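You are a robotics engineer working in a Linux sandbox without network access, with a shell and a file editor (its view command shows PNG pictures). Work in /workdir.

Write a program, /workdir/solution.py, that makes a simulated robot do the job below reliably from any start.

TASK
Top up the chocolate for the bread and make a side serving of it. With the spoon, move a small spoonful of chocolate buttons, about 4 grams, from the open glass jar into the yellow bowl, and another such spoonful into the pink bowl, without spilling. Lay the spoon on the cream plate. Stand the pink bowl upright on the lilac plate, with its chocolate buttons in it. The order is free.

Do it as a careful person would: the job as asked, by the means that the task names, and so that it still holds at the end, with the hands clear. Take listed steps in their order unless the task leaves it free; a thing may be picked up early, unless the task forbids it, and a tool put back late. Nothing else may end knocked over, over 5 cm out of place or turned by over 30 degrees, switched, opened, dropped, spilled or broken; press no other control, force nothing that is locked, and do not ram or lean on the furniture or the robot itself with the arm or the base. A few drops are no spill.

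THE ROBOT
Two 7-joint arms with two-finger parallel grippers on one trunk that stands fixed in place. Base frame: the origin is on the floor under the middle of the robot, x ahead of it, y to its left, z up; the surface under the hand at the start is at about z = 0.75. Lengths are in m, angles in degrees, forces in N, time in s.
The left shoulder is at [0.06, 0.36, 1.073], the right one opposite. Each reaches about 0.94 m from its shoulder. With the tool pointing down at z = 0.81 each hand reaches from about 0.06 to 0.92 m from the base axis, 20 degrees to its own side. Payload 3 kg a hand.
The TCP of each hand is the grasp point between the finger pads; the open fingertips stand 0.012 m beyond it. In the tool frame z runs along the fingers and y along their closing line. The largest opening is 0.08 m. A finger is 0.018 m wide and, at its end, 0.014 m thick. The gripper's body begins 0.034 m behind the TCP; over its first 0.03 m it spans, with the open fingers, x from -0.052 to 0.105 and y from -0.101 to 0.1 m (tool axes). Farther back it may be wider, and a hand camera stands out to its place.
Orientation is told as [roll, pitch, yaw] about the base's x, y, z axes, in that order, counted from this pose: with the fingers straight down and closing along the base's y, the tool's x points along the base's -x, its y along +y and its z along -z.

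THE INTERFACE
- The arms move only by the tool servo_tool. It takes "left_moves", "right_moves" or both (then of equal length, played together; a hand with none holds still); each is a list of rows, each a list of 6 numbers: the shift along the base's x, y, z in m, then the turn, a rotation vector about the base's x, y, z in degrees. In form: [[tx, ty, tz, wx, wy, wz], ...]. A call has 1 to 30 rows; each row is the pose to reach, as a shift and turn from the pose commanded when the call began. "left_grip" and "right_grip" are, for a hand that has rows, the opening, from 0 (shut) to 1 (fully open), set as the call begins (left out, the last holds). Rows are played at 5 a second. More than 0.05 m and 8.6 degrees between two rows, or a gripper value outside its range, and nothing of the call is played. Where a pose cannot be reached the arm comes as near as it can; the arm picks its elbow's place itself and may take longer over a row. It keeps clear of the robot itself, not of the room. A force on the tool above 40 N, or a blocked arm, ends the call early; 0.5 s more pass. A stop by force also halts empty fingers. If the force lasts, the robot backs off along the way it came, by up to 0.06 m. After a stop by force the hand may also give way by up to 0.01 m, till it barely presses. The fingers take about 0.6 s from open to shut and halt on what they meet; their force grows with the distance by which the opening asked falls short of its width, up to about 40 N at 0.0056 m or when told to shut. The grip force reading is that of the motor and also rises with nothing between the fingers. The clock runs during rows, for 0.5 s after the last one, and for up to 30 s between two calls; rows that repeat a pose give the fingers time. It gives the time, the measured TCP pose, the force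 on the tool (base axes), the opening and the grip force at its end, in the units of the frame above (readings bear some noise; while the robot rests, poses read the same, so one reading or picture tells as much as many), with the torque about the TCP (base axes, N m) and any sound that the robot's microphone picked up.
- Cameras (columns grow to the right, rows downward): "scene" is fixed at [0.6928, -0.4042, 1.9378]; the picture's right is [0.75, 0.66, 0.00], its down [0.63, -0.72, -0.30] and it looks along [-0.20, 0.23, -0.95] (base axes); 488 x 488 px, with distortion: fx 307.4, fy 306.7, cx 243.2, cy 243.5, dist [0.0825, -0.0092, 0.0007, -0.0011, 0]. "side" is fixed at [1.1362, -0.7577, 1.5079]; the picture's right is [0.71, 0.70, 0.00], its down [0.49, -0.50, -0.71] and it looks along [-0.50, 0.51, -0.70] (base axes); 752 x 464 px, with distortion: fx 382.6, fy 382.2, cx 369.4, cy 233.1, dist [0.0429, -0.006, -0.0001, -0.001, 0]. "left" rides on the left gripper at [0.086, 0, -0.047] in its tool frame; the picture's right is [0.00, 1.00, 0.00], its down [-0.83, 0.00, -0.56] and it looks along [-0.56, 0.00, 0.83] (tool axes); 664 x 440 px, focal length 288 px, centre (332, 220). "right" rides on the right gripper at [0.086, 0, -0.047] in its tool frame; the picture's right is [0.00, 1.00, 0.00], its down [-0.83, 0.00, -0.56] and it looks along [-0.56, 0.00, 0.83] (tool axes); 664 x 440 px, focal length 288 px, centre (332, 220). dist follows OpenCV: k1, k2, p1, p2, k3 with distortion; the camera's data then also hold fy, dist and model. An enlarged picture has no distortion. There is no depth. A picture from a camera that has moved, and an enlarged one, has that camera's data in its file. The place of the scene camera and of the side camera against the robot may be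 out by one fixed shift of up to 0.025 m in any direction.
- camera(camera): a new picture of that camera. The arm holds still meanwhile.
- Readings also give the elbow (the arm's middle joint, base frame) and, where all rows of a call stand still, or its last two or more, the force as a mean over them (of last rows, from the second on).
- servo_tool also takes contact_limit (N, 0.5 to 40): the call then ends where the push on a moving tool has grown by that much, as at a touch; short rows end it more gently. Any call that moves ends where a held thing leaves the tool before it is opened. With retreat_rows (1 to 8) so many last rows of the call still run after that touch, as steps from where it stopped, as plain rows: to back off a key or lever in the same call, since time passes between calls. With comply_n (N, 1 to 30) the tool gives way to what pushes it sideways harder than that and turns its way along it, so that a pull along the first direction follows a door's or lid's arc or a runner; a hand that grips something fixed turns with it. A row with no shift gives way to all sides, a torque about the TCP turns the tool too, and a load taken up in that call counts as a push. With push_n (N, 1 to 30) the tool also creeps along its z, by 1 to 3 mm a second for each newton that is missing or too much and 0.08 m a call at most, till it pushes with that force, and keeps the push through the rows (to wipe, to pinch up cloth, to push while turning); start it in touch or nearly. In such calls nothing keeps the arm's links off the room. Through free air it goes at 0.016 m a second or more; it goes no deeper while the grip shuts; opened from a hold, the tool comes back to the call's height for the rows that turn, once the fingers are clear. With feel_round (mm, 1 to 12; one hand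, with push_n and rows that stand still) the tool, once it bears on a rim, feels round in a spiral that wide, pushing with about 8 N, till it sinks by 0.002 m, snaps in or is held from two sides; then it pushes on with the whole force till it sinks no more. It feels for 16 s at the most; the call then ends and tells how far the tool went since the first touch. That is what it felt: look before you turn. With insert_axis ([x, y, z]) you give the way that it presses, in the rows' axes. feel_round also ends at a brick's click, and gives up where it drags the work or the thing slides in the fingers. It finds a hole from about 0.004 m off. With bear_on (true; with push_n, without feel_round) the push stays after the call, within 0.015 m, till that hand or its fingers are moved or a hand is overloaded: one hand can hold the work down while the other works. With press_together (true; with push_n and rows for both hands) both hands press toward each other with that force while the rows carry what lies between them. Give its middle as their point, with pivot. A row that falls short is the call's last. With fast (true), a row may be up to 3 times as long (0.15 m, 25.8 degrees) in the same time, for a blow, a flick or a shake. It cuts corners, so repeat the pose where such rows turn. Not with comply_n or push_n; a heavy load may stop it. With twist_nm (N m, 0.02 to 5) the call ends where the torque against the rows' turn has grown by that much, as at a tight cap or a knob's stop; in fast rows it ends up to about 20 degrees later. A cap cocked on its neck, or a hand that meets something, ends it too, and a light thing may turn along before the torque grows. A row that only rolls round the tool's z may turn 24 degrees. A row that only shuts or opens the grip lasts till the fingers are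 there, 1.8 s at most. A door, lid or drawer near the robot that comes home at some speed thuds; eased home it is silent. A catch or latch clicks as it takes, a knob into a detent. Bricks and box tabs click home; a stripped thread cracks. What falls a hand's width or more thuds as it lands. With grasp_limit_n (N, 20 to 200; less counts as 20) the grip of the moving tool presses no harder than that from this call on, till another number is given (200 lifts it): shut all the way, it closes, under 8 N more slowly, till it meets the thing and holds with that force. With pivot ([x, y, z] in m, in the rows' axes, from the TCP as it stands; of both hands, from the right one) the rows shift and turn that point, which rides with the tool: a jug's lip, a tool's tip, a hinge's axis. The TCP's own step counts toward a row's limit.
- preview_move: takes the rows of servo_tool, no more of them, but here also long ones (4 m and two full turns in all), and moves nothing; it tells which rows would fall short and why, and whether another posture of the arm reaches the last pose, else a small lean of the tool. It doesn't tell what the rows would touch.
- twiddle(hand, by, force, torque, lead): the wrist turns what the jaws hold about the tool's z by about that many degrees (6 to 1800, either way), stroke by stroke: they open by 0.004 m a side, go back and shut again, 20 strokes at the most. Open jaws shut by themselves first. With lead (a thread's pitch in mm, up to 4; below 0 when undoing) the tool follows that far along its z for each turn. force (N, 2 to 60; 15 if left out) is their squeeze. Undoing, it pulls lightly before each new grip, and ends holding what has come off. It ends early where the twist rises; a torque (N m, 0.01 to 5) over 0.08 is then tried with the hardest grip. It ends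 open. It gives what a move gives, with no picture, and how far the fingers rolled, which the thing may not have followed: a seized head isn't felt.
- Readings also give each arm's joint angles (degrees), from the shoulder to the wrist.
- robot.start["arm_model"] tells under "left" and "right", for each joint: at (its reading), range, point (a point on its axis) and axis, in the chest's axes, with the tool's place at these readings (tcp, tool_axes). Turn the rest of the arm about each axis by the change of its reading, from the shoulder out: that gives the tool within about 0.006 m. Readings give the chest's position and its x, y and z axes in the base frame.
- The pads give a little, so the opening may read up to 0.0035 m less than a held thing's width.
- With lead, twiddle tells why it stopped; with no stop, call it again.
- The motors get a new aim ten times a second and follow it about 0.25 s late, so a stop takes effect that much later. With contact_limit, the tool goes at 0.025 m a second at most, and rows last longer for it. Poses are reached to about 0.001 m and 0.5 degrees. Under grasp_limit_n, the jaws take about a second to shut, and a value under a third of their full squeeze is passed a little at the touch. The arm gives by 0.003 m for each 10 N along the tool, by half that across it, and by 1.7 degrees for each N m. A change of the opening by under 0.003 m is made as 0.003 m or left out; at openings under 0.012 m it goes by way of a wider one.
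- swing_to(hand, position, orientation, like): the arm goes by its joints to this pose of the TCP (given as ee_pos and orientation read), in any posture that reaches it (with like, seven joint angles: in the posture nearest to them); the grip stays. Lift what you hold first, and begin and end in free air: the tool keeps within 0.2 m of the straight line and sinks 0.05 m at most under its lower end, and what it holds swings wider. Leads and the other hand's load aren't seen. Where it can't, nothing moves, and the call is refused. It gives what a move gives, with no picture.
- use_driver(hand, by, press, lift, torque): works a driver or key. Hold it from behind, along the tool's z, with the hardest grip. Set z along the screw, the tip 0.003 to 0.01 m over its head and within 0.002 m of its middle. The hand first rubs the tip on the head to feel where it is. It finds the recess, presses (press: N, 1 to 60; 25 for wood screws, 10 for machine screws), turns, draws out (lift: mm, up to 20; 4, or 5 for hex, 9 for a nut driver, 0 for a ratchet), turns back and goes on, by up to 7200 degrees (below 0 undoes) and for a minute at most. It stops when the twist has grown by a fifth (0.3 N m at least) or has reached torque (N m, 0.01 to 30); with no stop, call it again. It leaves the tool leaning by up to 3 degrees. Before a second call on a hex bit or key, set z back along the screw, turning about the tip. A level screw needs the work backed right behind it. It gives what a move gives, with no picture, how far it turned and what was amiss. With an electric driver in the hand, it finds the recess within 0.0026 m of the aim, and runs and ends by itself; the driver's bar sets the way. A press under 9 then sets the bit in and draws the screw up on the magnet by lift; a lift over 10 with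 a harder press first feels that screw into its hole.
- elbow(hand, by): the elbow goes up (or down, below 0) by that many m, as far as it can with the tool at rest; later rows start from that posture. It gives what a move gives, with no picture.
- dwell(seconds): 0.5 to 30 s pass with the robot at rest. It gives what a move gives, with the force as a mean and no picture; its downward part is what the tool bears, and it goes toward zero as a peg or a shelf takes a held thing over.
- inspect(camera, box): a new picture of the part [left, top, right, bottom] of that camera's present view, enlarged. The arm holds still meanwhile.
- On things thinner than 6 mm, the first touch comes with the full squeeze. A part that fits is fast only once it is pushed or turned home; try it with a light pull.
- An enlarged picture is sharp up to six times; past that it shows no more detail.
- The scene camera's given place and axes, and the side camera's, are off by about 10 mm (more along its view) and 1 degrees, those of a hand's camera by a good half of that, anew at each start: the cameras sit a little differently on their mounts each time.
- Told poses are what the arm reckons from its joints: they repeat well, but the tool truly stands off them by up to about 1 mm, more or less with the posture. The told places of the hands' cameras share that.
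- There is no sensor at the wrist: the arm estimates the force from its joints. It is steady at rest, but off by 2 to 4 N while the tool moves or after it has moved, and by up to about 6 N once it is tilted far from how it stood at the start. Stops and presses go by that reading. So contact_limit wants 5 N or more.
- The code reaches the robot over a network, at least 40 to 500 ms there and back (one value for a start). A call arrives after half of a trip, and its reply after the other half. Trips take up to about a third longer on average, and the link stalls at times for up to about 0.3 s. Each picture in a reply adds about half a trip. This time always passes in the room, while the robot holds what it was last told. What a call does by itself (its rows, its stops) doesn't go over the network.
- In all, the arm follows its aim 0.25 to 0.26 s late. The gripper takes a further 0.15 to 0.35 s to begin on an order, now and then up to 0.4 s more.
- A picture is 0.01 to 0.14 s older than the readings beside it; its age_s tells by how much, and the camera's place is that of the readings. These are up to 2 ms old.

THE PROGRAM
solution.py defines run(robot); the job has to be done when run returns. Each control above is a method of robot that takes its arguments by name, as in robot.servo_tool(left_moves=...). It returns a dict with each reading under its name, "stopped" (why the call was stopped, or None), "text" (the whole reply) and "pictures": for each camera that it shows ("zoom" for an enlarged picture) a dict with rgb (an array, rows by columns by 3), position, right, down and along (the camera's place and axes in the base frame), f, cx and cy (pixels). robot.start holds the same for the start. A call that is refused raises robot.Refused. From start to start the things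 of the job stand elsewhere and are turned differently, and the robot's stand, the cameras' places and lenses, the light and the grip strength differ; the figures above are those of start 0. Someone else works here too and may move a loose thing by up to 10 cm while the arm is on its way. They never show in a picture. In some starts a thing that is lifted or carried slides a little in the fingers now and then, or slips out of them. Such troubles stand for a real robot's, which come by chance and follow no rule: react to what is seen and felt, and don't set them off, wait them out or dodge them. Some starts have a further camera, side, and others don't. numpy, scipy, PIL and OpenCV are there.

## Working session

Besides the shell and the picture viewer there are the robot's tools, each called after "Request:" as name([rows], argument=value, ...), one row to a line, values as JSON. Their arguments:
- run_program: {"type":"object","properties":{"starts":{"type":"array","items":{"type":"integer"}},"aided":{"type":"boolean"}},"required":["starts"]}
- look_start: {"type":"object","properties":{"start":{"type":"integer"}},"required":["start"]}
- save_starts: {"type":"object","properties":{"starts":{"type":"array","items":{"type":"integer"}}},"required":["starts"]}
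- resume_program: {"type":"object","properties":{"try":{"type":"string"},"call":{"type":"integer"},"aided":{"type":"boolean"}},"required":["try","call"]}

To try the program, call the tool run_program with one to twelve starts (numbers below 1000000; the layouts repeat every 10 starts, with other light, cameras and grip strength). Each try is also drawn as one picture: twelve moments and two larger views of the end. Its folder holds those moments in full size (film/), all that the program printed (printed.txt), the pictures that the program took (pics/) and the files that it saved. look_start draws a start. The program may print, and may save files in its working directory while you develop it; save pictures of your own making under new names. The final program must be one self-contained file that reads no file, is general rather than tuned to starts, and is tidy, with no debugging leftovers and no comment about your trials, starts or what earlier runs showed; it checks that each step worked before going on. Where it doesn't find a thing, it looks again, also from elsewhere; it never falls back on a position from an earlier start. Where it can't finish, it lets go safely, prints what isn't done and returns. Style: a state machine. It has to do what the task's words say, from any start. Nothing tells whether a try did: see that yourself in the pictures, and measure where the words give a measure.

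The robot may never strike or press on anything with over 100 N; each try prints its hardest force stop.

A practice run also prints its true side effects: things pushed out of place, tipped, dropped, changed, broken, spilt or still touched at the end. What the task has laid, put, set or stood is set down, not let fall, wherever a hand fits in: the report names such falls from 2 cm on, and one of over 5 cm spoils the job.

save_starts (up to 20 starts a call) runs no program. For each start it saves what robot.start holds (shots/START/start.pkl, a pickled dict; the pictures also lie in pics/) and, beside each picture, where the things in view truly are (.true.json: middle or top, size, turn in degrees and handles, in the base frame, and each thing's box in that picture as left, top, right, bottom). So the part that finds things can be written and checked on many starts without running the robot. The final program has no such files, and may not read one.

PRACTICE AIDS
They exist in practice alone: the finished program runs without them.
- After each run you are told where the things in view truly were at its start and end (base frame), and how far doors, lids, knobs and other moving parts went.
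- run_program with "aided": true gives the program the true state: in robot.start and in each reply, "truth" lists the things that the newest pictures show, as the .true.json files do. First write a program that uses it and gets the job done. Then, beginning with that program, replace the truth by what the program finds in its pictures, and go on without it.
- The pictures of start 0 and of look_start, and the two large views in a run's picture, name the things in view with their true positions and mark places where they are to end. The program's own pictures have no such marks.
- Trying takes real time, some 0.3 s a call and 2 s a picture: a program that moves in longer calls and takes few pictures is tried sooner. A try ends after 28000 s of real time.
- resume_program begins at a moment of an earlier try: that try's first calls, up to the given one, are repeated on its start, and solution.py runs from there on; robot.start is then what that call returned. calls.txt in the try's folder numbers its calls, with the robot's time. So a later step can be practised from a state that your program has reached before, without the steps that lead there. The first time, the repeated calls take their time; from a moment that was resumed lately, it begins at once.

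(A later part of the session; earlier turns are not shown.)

View /workdir/v/a.png

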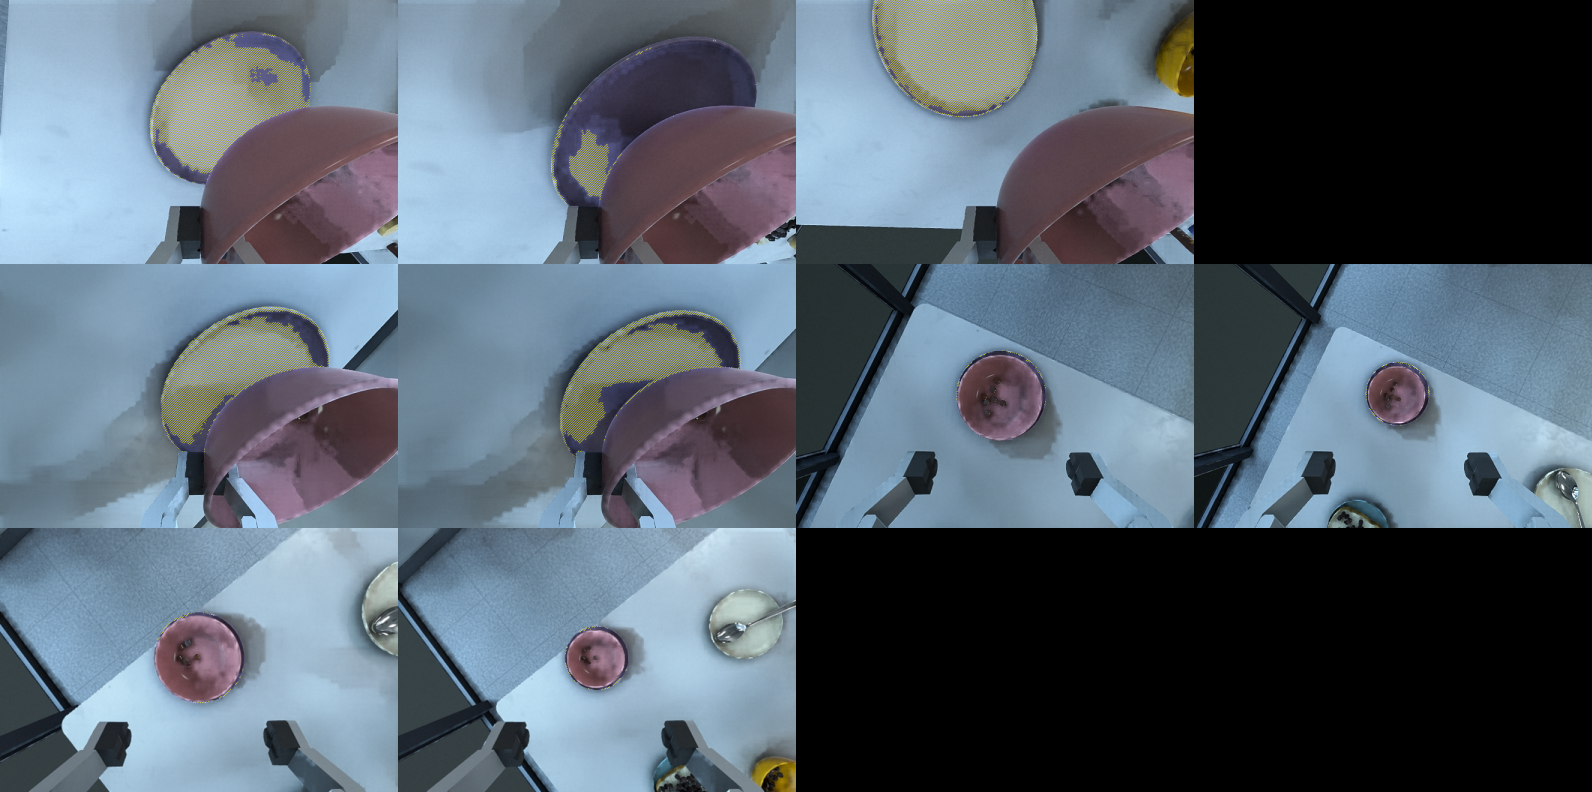

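```bash
cd /workdir && ls && wc -l src/*.py && cat build.sh ex.sh && cat src/a_head.py src/b_kin.py src/c_view.py
```

```text
__pycache__
build.sh
cal0.py
cnt.py
dev.py
ex.sh
exp
fake.py
last.sh
lg.sh
lib0.py
mk_spoonset.py
mont.py
mount0L.npy
mounts.pkl
pic.py
pics
runs
shots
show.py
solution.py
spoonset.pkl
src
src_v1
start0
sub.py
t1.py
t2.py
t3.py
t4.py
t5.py
t6.py
t7.py
t8.py
t9.py
v
   94 src/a_head.py
   78 src/b_kin.py
   89 src/c_view.py
  143 src/e_round.py
  130 src/f_spoon.py
  315 src/g_arm.py
   55 src/h_count.py
  133 src/i_find.py
  309 src/k_spoonwork.py
  139 src/m_bowl.py
  216 src/p_job.py
    4 src/z_run.py
 1705 total
#!/bin/bash
# build.sh [experiment file]
cd /workdir; cat src/[a-y]_*.py ${1:-src/z_run.py} > solution.py; python3 -m py_compile solution.py
#!/bin/bash
cd /workdir; cat exp/common.py exp/$1.py > exp/_.py; ./build.sh exp/_.py; date
from collections import namedtuple

import cv2
import numpy as np
from scipy import ndimage
from scipy.optimize import least_squares
from scipy.spatial import Delaunay
from scipy.spatial.distance import cdist
from scipy.spatial.transform import Rotation

UP = np.array([0.0, 0.0, 1.0])
NOMINAL_TABLE = 0.75
TOOL_DOWN = np.diag([-1.0, 1.0, -1.0])
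CAMERA_AT = np.array([0.086, 0.0, -0.047])
CAMERA_AXES = np.array([[0.0, -0.829, -0.559], [1.0, 0.0, 0.0], [0.0, -0.559, 0.829]])


class Trouble(Exception):
    """A step did not go as planned."""


class ShortOfGoal(Trouble):
    """An arm did not get all the way."""


def turn(axis, degrees):
    """The matrix of a turn about an axis, given as 'x', 'y', 'z' or as a unit vector."""
    axis = np.eye(3)["xyz".index(axis)] if isinstance(axis, str) else axis
    return cv2.Rodrigues(np.asarray(axis, float) * np.radians(degrees))[0]


def turn_between(first, second):
    """The rotation vector, in degrees and base axes, that takes one set of axes to another."""
    return Rotation.from_matrix(second @ first.T).as_rotvec(degrees=True)


def flat(heading):
    return np.array([np.cos(np.radians(heading)), np.sin(np.radians(heading)), 0.0])


def bearing(vector):
    return float(np.degrees(np.arctan2(vector[1], vector[0])))


def wrap(degrees):
    return (degrees + 180.0) % 360.0 - 180.0


def pose(position, axes=None):
    frame = np.eye(4)
    frame[:3, 3] = position
    if axes is not None:
        frame[:3, :3] = axes
    return frame


def place(frame, points):
    return np.asarray(points, float) @ frame[:3, :3].T + frame[:3, 3]


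def shifted(frame, by):
    return pose(frame[:3, 3] + by, frame[:3, :3])


def between(first, second, step=0.03, angle=6.0):
    """Evenly spaced poses that lead from the first pose (left out) to the second."""
    shift = second[:3, 3] - first[:3, 3]
    spin = np.radians(turn_between(first[:3, :3], second[:3, :3]))
    count = max(1, int(np.ceil(max(np.linalg.norm(shift) / step, np.degrees(np.linalg.norm(spin)) / angle))))
    return [pose(first[:3, 3] + shift * k / count, cv2.Rodrigues(spin * k / count)[0] @ first[:3, :3])
            for k in range(1, count + 1)]


def through(poses, step=0.03, angle=6.0):
    """The way from the first pose (left out) through all the others."""
    return [goal for first, second in zip(poses, poses[1:]) for goal in between(first, second, step, angle)]


def apart(first, second):
    """How far two poses are from each other, in m and in degrees."""
    return np.linalg.norm(first[:3, 3] - second[:3, 3]), np.linalg.norm(turn_between(first[:3, :3], second[:3, :3]))


def span(first, second):
    """The level distance between two points."""
    return float(np.linalg.norm(np.asarray(first)[:2] - np.asarray(second)[:2]))


def camera_pose(target, distance, heading, dip, roll=0.0):
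    """The tool pose whose camera looks at the target along a heading, dip degrees below level."""
    along = turn("z", heading) @ turn("y", dip)[:, 0]
    right = turn(along, roll) @ flat(heading + 90)
    axes = Rotation.from_matrix(np.c_[right, np.cross(along, right), along] @ CAMERA_AXES.T).as_matrix()
    return pose(np.asarray(target) - along * distance - axes @ CAMERA_AT, axes)


class Chain:
    """The kinematics of one arm, for choosing postures and checking ways beforehand."""

    def __init__(self, model, chest):
        self.zero = np.array(model["at"], float)
        self.low, self.high = np.array(model["range"], float).T
        self.points = np.array(model["point"], float) + chest
        self.axes = np.array(model["axis"], float)
        self.axes /= np.linalg.norm(self.axes, axis=1)[:, None]
        self.tool = pose(np.array(model["tcp"]) + chest,
                         Rotation.from_matrix(np.array(model["tool_axes"]).T).as_matrix())
        self.shoulder = self.points[0]
        self.easy = (self.low + self.high) / 2
        self.easy[1] = 15.0

    def forward(self, joints):
        """The tool's pose, and each joint's point and axis."""
        spin, shift = np.eye(3), np.zeros(3)
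        points, axes = np.empty((7, 3)), np.empty((7, 3))
        for k, angle in enumerate(np.radians(joints - self.zero)):
            points[k], axes[k] = spin @ self.points[k] + shift, spin @ self.axes[k]
            spin = spin @ cv2.Rodrigues(self.axes[k] * angle)[0]
            shift = points[k] - spin @ self.points[k]
        return pose(shift, spin) @ self.tool, points, axes

    def solve(self, goal, joints, relax=0.0, rounds=40):
        """Joint angles near the given ones that reach the goal, or None; relax eases the posture."""
        joints = np.array(joints, float)
        for k in range(rounds):
            tool, points, axes = self.forward(joints)
            error = np.r_[goal[:3, 3] - tool[:3, 3], 0.3 * cv2.Rodrigues(goal[:3, :3] @ tool[:3, :3].T)[0].ravel()]
            easing = relax if k < rounds - 10 else 0.0
            if np.linalg.norm(error) < 3e-4 and not easing:
                return joints
            jacobian = np.r_[np.cross(axes, tool[:3, 3] - points).T, 0.3 * axes.T]
            inverse = jacobian.T @ np.linalg.inv(jacobian @ jacobian.T + 1e-4 * np.eye(6))
            step = inverse @ error
            if easing:
                off = (joints - self.easy) / (self.high - self.low) * 2
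                pull = -(0.3 * off * [1, 0, 3, 0, 1, 1, 1] + off ** 7)
                step += easing * (pull - inverse @ (jacobian @ pull))
            step = np.degrees(step)
            joints = np.clip(joints + step * min(1.0, 20.0 / max(np.abs(step).max(), 1e-9)), self.low, self.high)
        return None

    def room(self, joints):
        """Degrees left to the nearest joint limit, or to the stretched elbow."""
        return float(min((joints - self.low).min(), (self.high - joints).min(), joints[3] - 32.0))

    def posture(self, goal):
        """The easiest elbow-up posture at the goal, or None."""
        if np.linalg.norm(goal[:3, 3] - 0.21 * goal[:3, 2] - self.shoulder) > 0.81:
            return None
        azimuth = bearing(goal[:3, 3] - self.shoulder)
        yaw = bearing(goal[:3, 1]) - 90 - azimuth
        sense = np.sign(self.axes[0, 2]), np.sign(self.forward(self.easy)[2][6] @ -self.forward(self.easy)[0][:3, 2])
        best = None
        for wrist in (wrap(sense[1] * yaw - self.easy[6]) + self.easy[6], self.easy[6] - 100, self.easy[6] + 100):
            seed = np.clip([sense[0] * azimuth, 15, 0, 115, 0, 70, wrist], self.low + 5, self.high - 5)
            joints = self.solve(goal, seed, relax=0.5)
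            if joints is not None and self.forward(joints)[1][3, 2] > self.shoulder[2] + 0.08:
                if best is None or self.room(joints) > self.room(best) + 3:
                    best = joints
                if self.room(best) > 25:
                    break
        return best

    def follow(self, joints, way):
        """The postures on a way that is followed from the given one, or None where it can't be."""
        postures = []
        for goal in way:
            joints = self.solve(goal, joints, rounds=12)
            if joints is None:
                return None
            postures.append(joints)
        return postures


class View:
    """A picture and its camera; mount is the camera's shift and turn against its told place."""

    def __init__(self, picture, mount=None, white=None):
        self.rgb = np.ascontiguousarray(picture["rgb"]).astype(np.uint8)
        self.told_at = np.array(picture["position"], float)
        self.told_axes = Rotation.from_matrix(np.c_[picture["right"], picture["down"], picture["along"]]).as_matrix()
        self.focal = np.array([picture["f"], picture.get("fy", picture["f"])], float)
        self.middle = np.array([picture["cx"], picture["cy"]], float)
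        if np.any(picture.get("dist", 0.0)):
            lens = np.array([[self.focal[0], 0, self.middle[0]], [0, self.focal[1], self.middle[1]], [0, 0, 1]])
            self.rgb = cv2.undistort(self.rgb, lens, np.array(picture["dist"], float))
        self.size = np.array(self.rgb.shape[1::-1])
        self.mount(np.zeros(6) if mount is None else mount)
        self.clear = np.ones(self.rgb.shape[:2], np.uint8)
        self.white = self.table_colour(white)

    def mount(self, offset):
        self.at = self.told_at + self.told_axes @ offset[:3]
        self.axes = self.told_axes @ cv2.Rodrigues(np.array(offset[3:], float))[0]

    def project(self, points):
        local = (np.asarray(points, float) - self.at) @ self.axes
        return local[..., :2] / np.maximum(local[..., 2:], 1e-3) * self.focal + self.middle

    def rays(self, pixels):
        plane = (np.asarray(pixels, float) - self.middle) / self.focal
        return np.concatenate([plane, np.ones(plane.shape[:-1] + (1,))], -1) @ self.axes.T

    def at_height(self, pixels, z):
        rays = self.rays(pixels)
        return self.at + rays * (z - self.at[2]) / rays[..., 2:]

    def shows(self, pixels, border=2):
        return np.all((pixels >= border) & (pixels <= self.size - 1 - border), axis=-1)

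    def sample(self, image, points):
        """The image's values where the points (a 2-d array of them) are seen, and which are in it."""
        pixels = self.project(points).astype(np.float32)
        values = cv2.remap(image, pixels[..., 0], pixels[..., 1], cv2.INTER_LINEAR, borderMode=cv2.BORDER_REPLICATE)
        clear = cv2.remap(self.clear, pixels[..., 0], pixels[..., 1], cv2.INTER_NEAREST)
        return values, self.shows(pixels) & (clear > 0)

    def metres_per_pixel(self, point):
        return float((np.asarray(point) - self.at) @ self.axes[:, 2] / self.focal[0])

    def hide(self, corners):
        """Leave out the part of the picture that a convex body covers."""
        corners = np.asarray(corners)
        corners = corners[(corners - self.at) @ self.axes[:, 2] > 0.01]
        if len(corners) > 2:
            outline = cv2.convexHull(np.clip(self.project(corners), -2e4, 2e4).astype(np.int32))
            cv2.fillConvexPoly(self.clear, outline, 0)

    def table_colour(self, hint):
        """The bare table's colour in this picture; hint is its colour in another of this camera."""
        if hint is None:
            x, y = np.meshgrid(np.arange(0.36, 0.95, 0.01), np.arange(-0.48, 0.6, 0.01))
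            colours, seen = self.sample(self.rgb, np.dstack([x, y, np.full_like(x, NOMINAL_TABLE)]))
            hint = np.median(colours[seen] if seen.sum() > 200 else self.rgb.reshape(-1, 3), axis=0)
        colours = self.rgb[::4, ::4].reshape(-1, 3) + 6.0
        hue = np.log(colours[:, ::2] / colours[:, 1:2]) - np.log((hint[::2] + 6.0) / (hint[1] + 6.0))
        alike = (np.abs(hue).max(axis=1) < 0.05) & (colours[:, 1] > 0.55 * hint[1])
        return np.median(colours[alike], axis=0) - 6.0 if alike.mean() > 0.05 else hint

    def tints(self, blur=1.0):
        """Brightness, redness and blueness against the table, as logarithms."""
        logs = np.log((cv2.GaussianBlur(self.rgb.astype(np.float32), (0, 0), blur) + 6) / np.float32(self.white + 6))
        return logs[..., 1], logs[..., 0] - logs[..., 1], logs[..., 2] - logs[..., 1]

    def relative(self):
        return self.rgb / np.float32(self.white)


def level_grid(low, high, cell, z):
    """Points of a level grid, x along the rows and y along the columns."""
    x, y = np.meshgrid(np.arange(low[0], high[0], cell), np.arange(low[1], high[1], cell), indexing="ij")
    return np.dstack([x, y, np.full_like(x, z)])


def box_corners(low, high):
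    return np.array([[x, y, z] for x in (low[0], high[0]) for y in (low[1], high[1]) for z in (low[2], high[2])])


def disc(radius):
    span = np.arange(-int(radius), int(radius) + 1)
    return (np.hypot(span[:, None], span) <= radius).astype(np.uint8)
```

```bash
cd /workdir && cat src/e_round.py src/f_spoon.py
```

```text
# A round thing: the radius and height of its rim, the radius and height of its coloured part, the
# slope of the view up to which the rim is its outline, and the mix of colours that sets it off.
Kind = namedtuple("Kind", "radius height patch patch_height slope mix")
KINDS = {
    "jar": Kind(0.0460, 0.1090, 0.034, 0.025, 9.0, (0.33, 0.33, 0.33)),
    "yellow bowl": Kind(0.0603, 0.0480, 0.056, 0.040, 0.35, (1.0, 0.0, -1.0)),
    "pink bowl": Kind(0.0603, 0.0480, 0.056, 0.040, 0.35, (1.0, -1.0, 0.0)),
    "cream plate": Kind(0.0744, 0.0175, 0.070, 0.015, 1.0, (0.0, 1.2, -1.0)),
    "lilac plate": Kind(0.0744, 0.0175, 0.070, 0.015, 1.0, (0.0, -1.0, 1.0)),
}
JAR_WALL = 0.003
PLATE_FLOOR = 0.0105
# The upper side of the dishes: distances from the axis, and the heights there.
SECTIONS = {"plate": ([0.055, 0.071, 0.0744], [PLATE_FLOOR, 0.019, 0.018]),
            "bowl": ([0.025, 0.045, 0.057, 0.0603], [0.005, 0.018, 0.05, 0.05])}
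WORK_LOW, WORK_HIGH = np.array([0.14, -0.70]), np.array([1.14, 0.74])
Rim = namedtuple("Rim", "centre radius support pixels view")


def colour_mask(view, name):
    bright, red, blue = view.tints()
    if name == "yellow bowl":
        return (red > 0.24) & (blue < -0.75)
    if name == "cream plate":
        return (blue < -0.07) & (blue > -0.27) & (red > -0.02) & (red < 0.14) & (bright > -0.22)
    if name == "lilac plate":
        return (blue > 0.12) & (red > 0.0) & (red < 0.22) & (bright > -0.7)
    pink = (red > 0.28) & (blue > -0.16) & (bright > -1.1)
    if name == "pink bowl":
        return pink
    return (red > 0.05) & (blue > -0.38) & (blue < 0.03) & (bright < -0.75) & ~pink


def round_scores(view, name, table, low, high):
    """Places on a grid, a score up to 1 for a round thing's colours there, and how much of it would be seen."""
    kind, cell = KINDS[name], 0.004
    points = level_grid(np.asarray(low)[:2] - 0.1, np.asarray(high)[:2] + 0.1, cell, table + kind.patch_height)
    share, seen = view.sample(colour_mask(view, name).astype(np.float32), points)
    seen = seen.astype(np.float32)
    inner = disc(kind.patch / cell).astype(np.float32)
    outer = disc(kind.radius / cell + 7).astype(np.float32)
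    outer -= np.pad(disc(kind.radius / cell + 2), 5)

    def mean(values, kernel):
        return cv2.filter2D(values, -1, kernel / kernel.sum(), borderType=cv2.BORDER_CONSTANT)

    score = mean(share * seen, inner) / (0.25 + 0.75 * mean(seen, inner)) - mean(share * seen, outer)
    return points.reshape(-1, 3) - UP * kind.patch_height, score.ravel(), mean(seen, inner).ravel()


def spot_round(view, name, table, low=WORK_LOW, high=WORK_HIGH, avoid=()):
    """The likeliest rough place of a round thing by its colour, away from places to avoid, and its score."""
    places, scores, _ = round_scores(view, name, table, low, high)
    for centre in avoid:
        scores[np.linalg.norm(places - centre, axis=1) < 0.06] = 0.0
    return places[scores.argmax()], float(scores.max())


def has_moved(view, name, centre):
    """Whether a view, which may show only a part of the place, speaks against a round thing standing there."""
    places, scores, seen = round_scores(view, name, centre[2], centre - 0.04, centre + 0.04)
    near = np.linalg.norm(places - centre, axis=1) < 0.012
    most = seen[near].mean() / (0.25 + 0.75 * seen[near].mean())
    return scores.max() > scores[near].max() + 0.15 or (most > 0.3 and scores[near].max() < 0.2 * most)


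def fit_circle(points, centre, radius):
    def misfit(guess):
        return np.r_[np.linalg.norm(points - guess[:2], axis=1) - guess[2], 0.3 * (guess[2] - radius)]

    fit = least_squares(misfit, np.r_[centre, radius], loss="cauchy", f_scale=4e-4, x_scale=1e-3)
    return fit.x[:2], fit.x[2], np.abs(fit.fun[:-1])


def trace_rim(view, name, near, reach=0.012, spread=0.0):
    """The rim of a round thing that stands within reach of near; spread is the doubt about its size."""
    kind = KINDS[name]
    z = near[2] + kind.height
    fine = max(0.0005, 0.8 * view.metres_per_pixel(np.r_[near[:2], z]))
    cell, half = 0.0004, kind.radius + reach + spread + 0.008
    points = level_grid(near[:2] - half, near[:2] + half, cell, z)
    image = view.relative() @ np.float32(kind.mix)
    image = cv2.GaussianBlur(image, (0, 0), max(0.5, 0.5 * cell / view.metres_per_pixel(points[0, 0])))
    patch, seen = view.sample(image, points)
    seen = ndimage.minimum_filter(seen, 7)
    slopes = np.dstack([ndimage.gaussian_filter(patch, fine / cell, order=order) for order in ((1, 0), (0, 1))])
    slopes *= seen[..., None] * fine / cell
    slopes_soft = slopes / (np.linalg.norm(slopes, axis=2, keepdims=True) + (0.004 if name == "jar" else 0.01))
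    angles = np.linspace(0, 2 * np.pi, 120, endpoint=False)
    outward = np.c_[np.cos(angles), np.sin(angles)]
    to_camera = view.at - np.r_[near[:2], z]
    outward = outward[(outward @ to_camera[:2] - kind.radius) / to_camera[2] < kind.slope]

    def edge(field, centres, radii, order):
        """How much of a rim's edge there is at the radii from the centres, in each direction."""
        def fall(offset):
            at = centres[..., None, :] + outward * (radii[..., None, None] + offset)
            at = np.moveaxis((at - points[0, 0, :2]) / cell, -1, 0)
            return -sum(ndimage.map_coordinates(field[..., k], at, order=order) * outward[:, k] for k in (0, 1))
        if name == "jar":
            return np.sqrt(np.abs(fall(-JAR_WALL / 2) * fall(JAR_WALL / 2)))
        return fall(0.0)

    steps = np.arange(-reach, reach + 1e-6, 0.0008 if name == "jar" else 0.001)
    centres = near[:2] + np.dstack(np.meshgrid(steps, steps, indexing="ij")).reshape(-1, 2)
    radii = kind.radius + np.linspace(-spread, spread, 1 + 2 * int(np.ceil(spread / 0.0009)))
    scores = np.array([edge(slopes_soft, centres, np.array(radius), 0).mean(axis=1) for radius in radii])
    which, where = np.unravel_index(np.argmax(scores), scores.shape)
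    centre, radius = centres[where], radii[which]
    for window in (0.0022, 0.0014):
        offsets = np.linspace(-window, window, 29)
        profile = edge(slopes, centre, radius + offsets, 1)
        peak = profile.argmax(axis=0)
        strong = (peak > 0) & (peak < len(offsets) - 1) & (profile.max(axis=0) > (0.002 if name == "jar" else 0.006))
        if strong.sum() < 15:
            return Rim(np.r_[centre, near[2]], radius, 0.0, None, view)
        found = centre + outward[strong] * (radius + offsets[peak[strong]])[:, None]
        centre, radius, misfit = fit_circle(found, centre, radius)
    good = misfit < max(0.0005 if name == "jar" else 0.0009, 0.6 * fine)
    pixels = view.project(np.c_[found[good], np.full(good.sum(), z)])
    return Rim(np.r_[centre, near[2]], radius, good.sum() / len(angles), pixels, view)


def fit_mount(rims, name, centre):
    """The camera's offset and the thing's place that fit rims seen from several poses, and the misfit."""
    kind = KINDS[name]

    def misfits(guess):
        parts = []
        for rim in rims:
            rim.view.mount(guess[:6])
            points = rim.view.at_height(rim.pixels, guess[8] + kind.height)
            parts.append((np.linalg.norm(points[:, :2] - guess[6:8], axis=1) - kind.radius) / np.sqrt(len(points)))
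        return parts

    def cost(guess):
        doubts = np.r_[guess[:3] / 0.006, guess[3:6] / 0.012, (guess[8] - NOMINAL_TABLE) / 0.002]
        return np.concatenate([part / 0.0004 for part in misfits(guess)] + [doubts])

    guess = least_squares(cost, np.r_[np.zeros(6), centre], x_scale=1e-3).x
    return guess[:6], guess[6:], max(np.linalg.norm(part) for part in misfits(guess))


# The spoon as it lies on a table, x from its middle towards the tip: x, half width and height of its
# edge, and the height of its underside, in mm.
SPOON_SHAPE = np.array([
    [-94.5, 0.0, 2.0, 1.0], [-93.0, 3.3, 1.9, 0.9], [-90.0, 5.2, 1.7, 0.6], [-85.0, 5.8, 1.4, 0.3],
    [-75.0, 5.7, 1.5, 0.3], [-65.0, 5.5, 2.3, 1.2], [-55.0, 5.2, 3.4, 2.3], [-45.0, 4.8, 5.0, 3.9],
    [-25.0, 4.0, 8.6, 7.5], [-5.0, 3.2, 12.6, 11.5], [15.0, 2.4, 16.3, 15.2], [25.0, 2.5, 17.0, 15.9],
    [32.0, 3.0, 16.2, 15.0], [35.5, 4.5, 15.3, 13.0], [38.5, 10.2, 14.6, 9.5], [44.5, 15.4, 13.8, 5.0],
    [52.0, 18.4, 13.0, 1.8], [61.0, 19.6, 12.3, 0.1], [70.0, 18.7, 11.9, 0.2], [78.5, 15.8, 11.7, 2.2],
    [86.0, 11.8, 11.7, 5.2], [92.0, 6.9, 11.9, 8.8], [94.3, 3.4, 12.0, 10.8], [94.6, 0.0, 12.0, 11.2]]) / 1000
SPOON_TIP = np.array([0.0946, 0.0, 0.012])
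SPOON_HOLLOW = np.array([0.065, 0.0, 0.008])
SPOON_BALANCE = 0.015


def spoon_outline(count=140):
    """Points round the spoon's edge and the directions along it."""
    half = SPOON_SHAPE[:, :3]
    ring = np.r_[half, half[-2::-1] * [1, -1, 1]]
    run = np.r_[0, np.cumsum(np.linalg.norm(np.diff(ring, axis=0), axis=1))]

    def at(lengths):
        return np.column_stack([np.interp(lengths % run[-1], run, ring[:, k]) for k in range(3)])

    lengths = np.linspace(0, run[-1], count, endpoint=False)
    along = at(lengths + 0.0015) - at(lengths - 0.0015)
    return at(lengths), along / np.linalg.norm(along, axis=1)[:, None]


OUTLINE, OUTLINE_ALONG = spoon_outline()
OUTLINE_OUT = np.cross(UP, OUTLINE_ALONG)
SPOON_POINTS = OUTLINE[::6]


def spoon_section(along):
    """The spoon's half width, the height of its edge and that of its underside at places along it."""
    return [np.interp(along, SPOON_SHAPE[:, 0], SPOON_SHAPE[:, k]) for k in (1, 2, 3)]


def edge_field(image, blur, faint):
    """The squared directions of an image's edges (xx, xy, yy), each edge counting up to 1."""
    image = cv2.GaussianBlur(image.astype(np.float32), (0, 0), blur)
    across, down = (cv2.Sobel(image, -1, *order, ksize=3) * blur / 8 for order in ((1, 0), (0, 1)))
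    return np.dstack([across * across, across * down, down * down]) / (across ** 2 + down ** 2 + faint ** 2)[..., None]


def spot_spoon(view, table, low=WORK_LOW, high=WORK_HIGH):
    """The likeliest rough pose of the spoon, as a glinting grey shape on a plain ground, and a score up to 1."""
    cell = 0.002
    points = level_grid(np.asarray(low)[:2] - 0.12, np.asarray(high)[:2] + 0.12, cell, table + 0.010)
    tints, seen = view.sample(np.dstack(view.tints(0.6)), points)
    bright = tints[..., 0]
    ground = cv2.medianBlur(np.clip(bright * 60 + 180, 0, 255).astype(np.uint8), 41) / 60.0 - 3.0
    marked = np.clip((np.abs(bright - ground) - 0.2) / 0.25, 0, 1).astype(np.float32) * seen
    marked = cv2.morphologyEx(marked, cv2.MORPH_CLOSE, disc(2))
    metal = marked * (np.abs(tints[..., 1]) < 0.3) * (np.abs(tints[..., 2]) < 0.35) * (ground > -0.8)
    stem = cv2.GaussianBlur(cv2.dilate(metal, disc(1)), (0, 0), 1.0)
    around = cv2.GaussianBlur(np.maximum(marked, 0.3 * ~seen).astype(np.float32), (0, 0), 1.0)
    filled = cv2.filter2D(metal, -1, disc(8) / np.float32(disc(8).sum()))
    starts = np.argwhere((filled > 0.3) & (filled > cv2.dilate(filled, disc(4)) - 0.12))
    starts = starts[np.argsort(-filled[tuple(starts.T)])[:3000]]
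    handle = np.c_[np.linspace(-0.155, -0.035, 15), np.zeros(15), np.zeros(15)]
    ring = np.array([flat(angle) * [0.044, 0.033, 0] for angle in range(-140, 141, 20)])
    beside = np.r_[handle + [0, 0.018, 0], handle - [0, 0.018, 0], [[-0.175, 0, 0], [-0.185, 0, 0]] * 3]

    def read(image, offsets):
        at = starts[:, None] + np.round(offsets[:, :2] / cell).astype(int)
        return image[np.clip(at[..., 0], 0, image.shape[0] - 1), np.clip(at[..., 1], 0, image.shape[1] - 1)].mean(axis=1)

    best = 0.0, None
    for heading in range(0, 360, 3) if len(starts) else ():
        axes = turn("z", heading)
        score = np.minimum(filled[tuple(starts.T)] - read(around, ring @ axes.T), 0.7) / 0.7
        score = np.maximum(score, 0) * (read(stem, handle @ axes.T) - read(around, beside @ axes.T))
        if score.max() > best[0]:
            hollow = np.r_[points[tuple(starts[score.argmax()])][:2], table]
            best = float(score.max()), pose(hollow - axes[:, 0] * SPOON_HOLLOW[0], axes)
    return best[1], best[0]


def fit_spoon(views, frame, spread, pivot=np.zeros(3), part=None):
    """The spoon's pose that best lays its outline on the edges in the views, and a score up to 1.

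    spread is the doubt about the frame: three shifts in m and three turns in degrees about the pivot,
    all in the spoon's axes. part picks the points of the outline that count.
    """
    part = np.ones(len(OUTLINE), bool) if part is None else part
    spread, random = np.asarray(spread, float), np.random.default_rng(0)
    weight, fields = 1 + 3 * OUTLINE_OUT[part, 0] ** 2, []
    for view in views:
        scale = view.metres_per_pixel(place(frame, OUTLINE[part].mean(axis=0)))
        field = edge_field(view.tints(0.5)[0], max(0.6, 0.0002 / scale), 0.09) * view.clear[..., None]
        fields.append((view, scale, field))

    def frames(guesses):
        spins = Rotation.from_rotvec(guesses[:, 3:] * spread[3:], degrees=True).as_matrix()
        shifts = guesses[:, :3] * spread[:3] + pivot - spins @ pivot
        return place(frame, shifts), frame[:3, :3] @ spins

    def scores(guesses, blurred, width):
        shifts, spins = frames(guesses)
        total, counted = 0.0, 0.0
        for view, field in blurred:
            def spots(points):
                return view.project(points[part] @ spins.transpose(0, 2, 1) + shifts[:, None]).astype(np.float32)

            def read(pixels):
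                return cv2.remap(field, pixels[..., 0], pixels[..., 1], cv2.INTER_LINEAR)

            on = spots(OUTLINE)
            along = spots(OUTLINE + 0.001 * OUTLINE_ALONG) - on
            along /= np.linalg.norm(along, axis=-1, keepdims=True) + 1e-9
            edge, beside = read(on), read(spots(OUTLINE + (0.0016 + 2 * width) * OUTLINE_OUT))
            fit = ((edge[..., 2] - edge[..., 0]) * (along[..., 0] ** 2 - along[..., 1] ** 2)
                   - 4 * edge[..., 1] * along[..., 0] * along[..., 1])
            total = total + (fit - 0.7 * (beside[..., 0] + beside[..., 2])) @ weight
            counted += view.sample(view.clear, place(frame, OUTLINE[part])[None])[1][0] @ weight
        return total / max(counted, 0.5 * weight.sum())

    middle, scatter = np.zeros(6), np.eye(6)
    for width, tries, rounds in ((0.002, 1500, 3), (0.0008, 500, 4), (0.0003, 300, 6)):
        blurred = [(view, cv2.GaussianBlur(field, (0, 0), max(0.4, width / scale))) for view, scale, field in fields]
        for _ in range(rounds):
            guesses = middle + random.standard_normal((tries, 6)) @ np.linalg.cholesky(scatter + 1e-5 * np.eye(6)).T
            merit = scores(guesses, blurred, width) - 0.002 * (guesses ** 2).sum(axis=1)
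            elite = guesses[np.argsort(merit)[-30:]]
            middle, scatter = elite.mean(axis=0), 1.5 * np.cov(elite.T) + 0.1 * scatter
    shifts, spins = frames(middle[None])
    return pose(shifts[0], spins[0]), float(scores(middle[None], blurred, width)[0])
```

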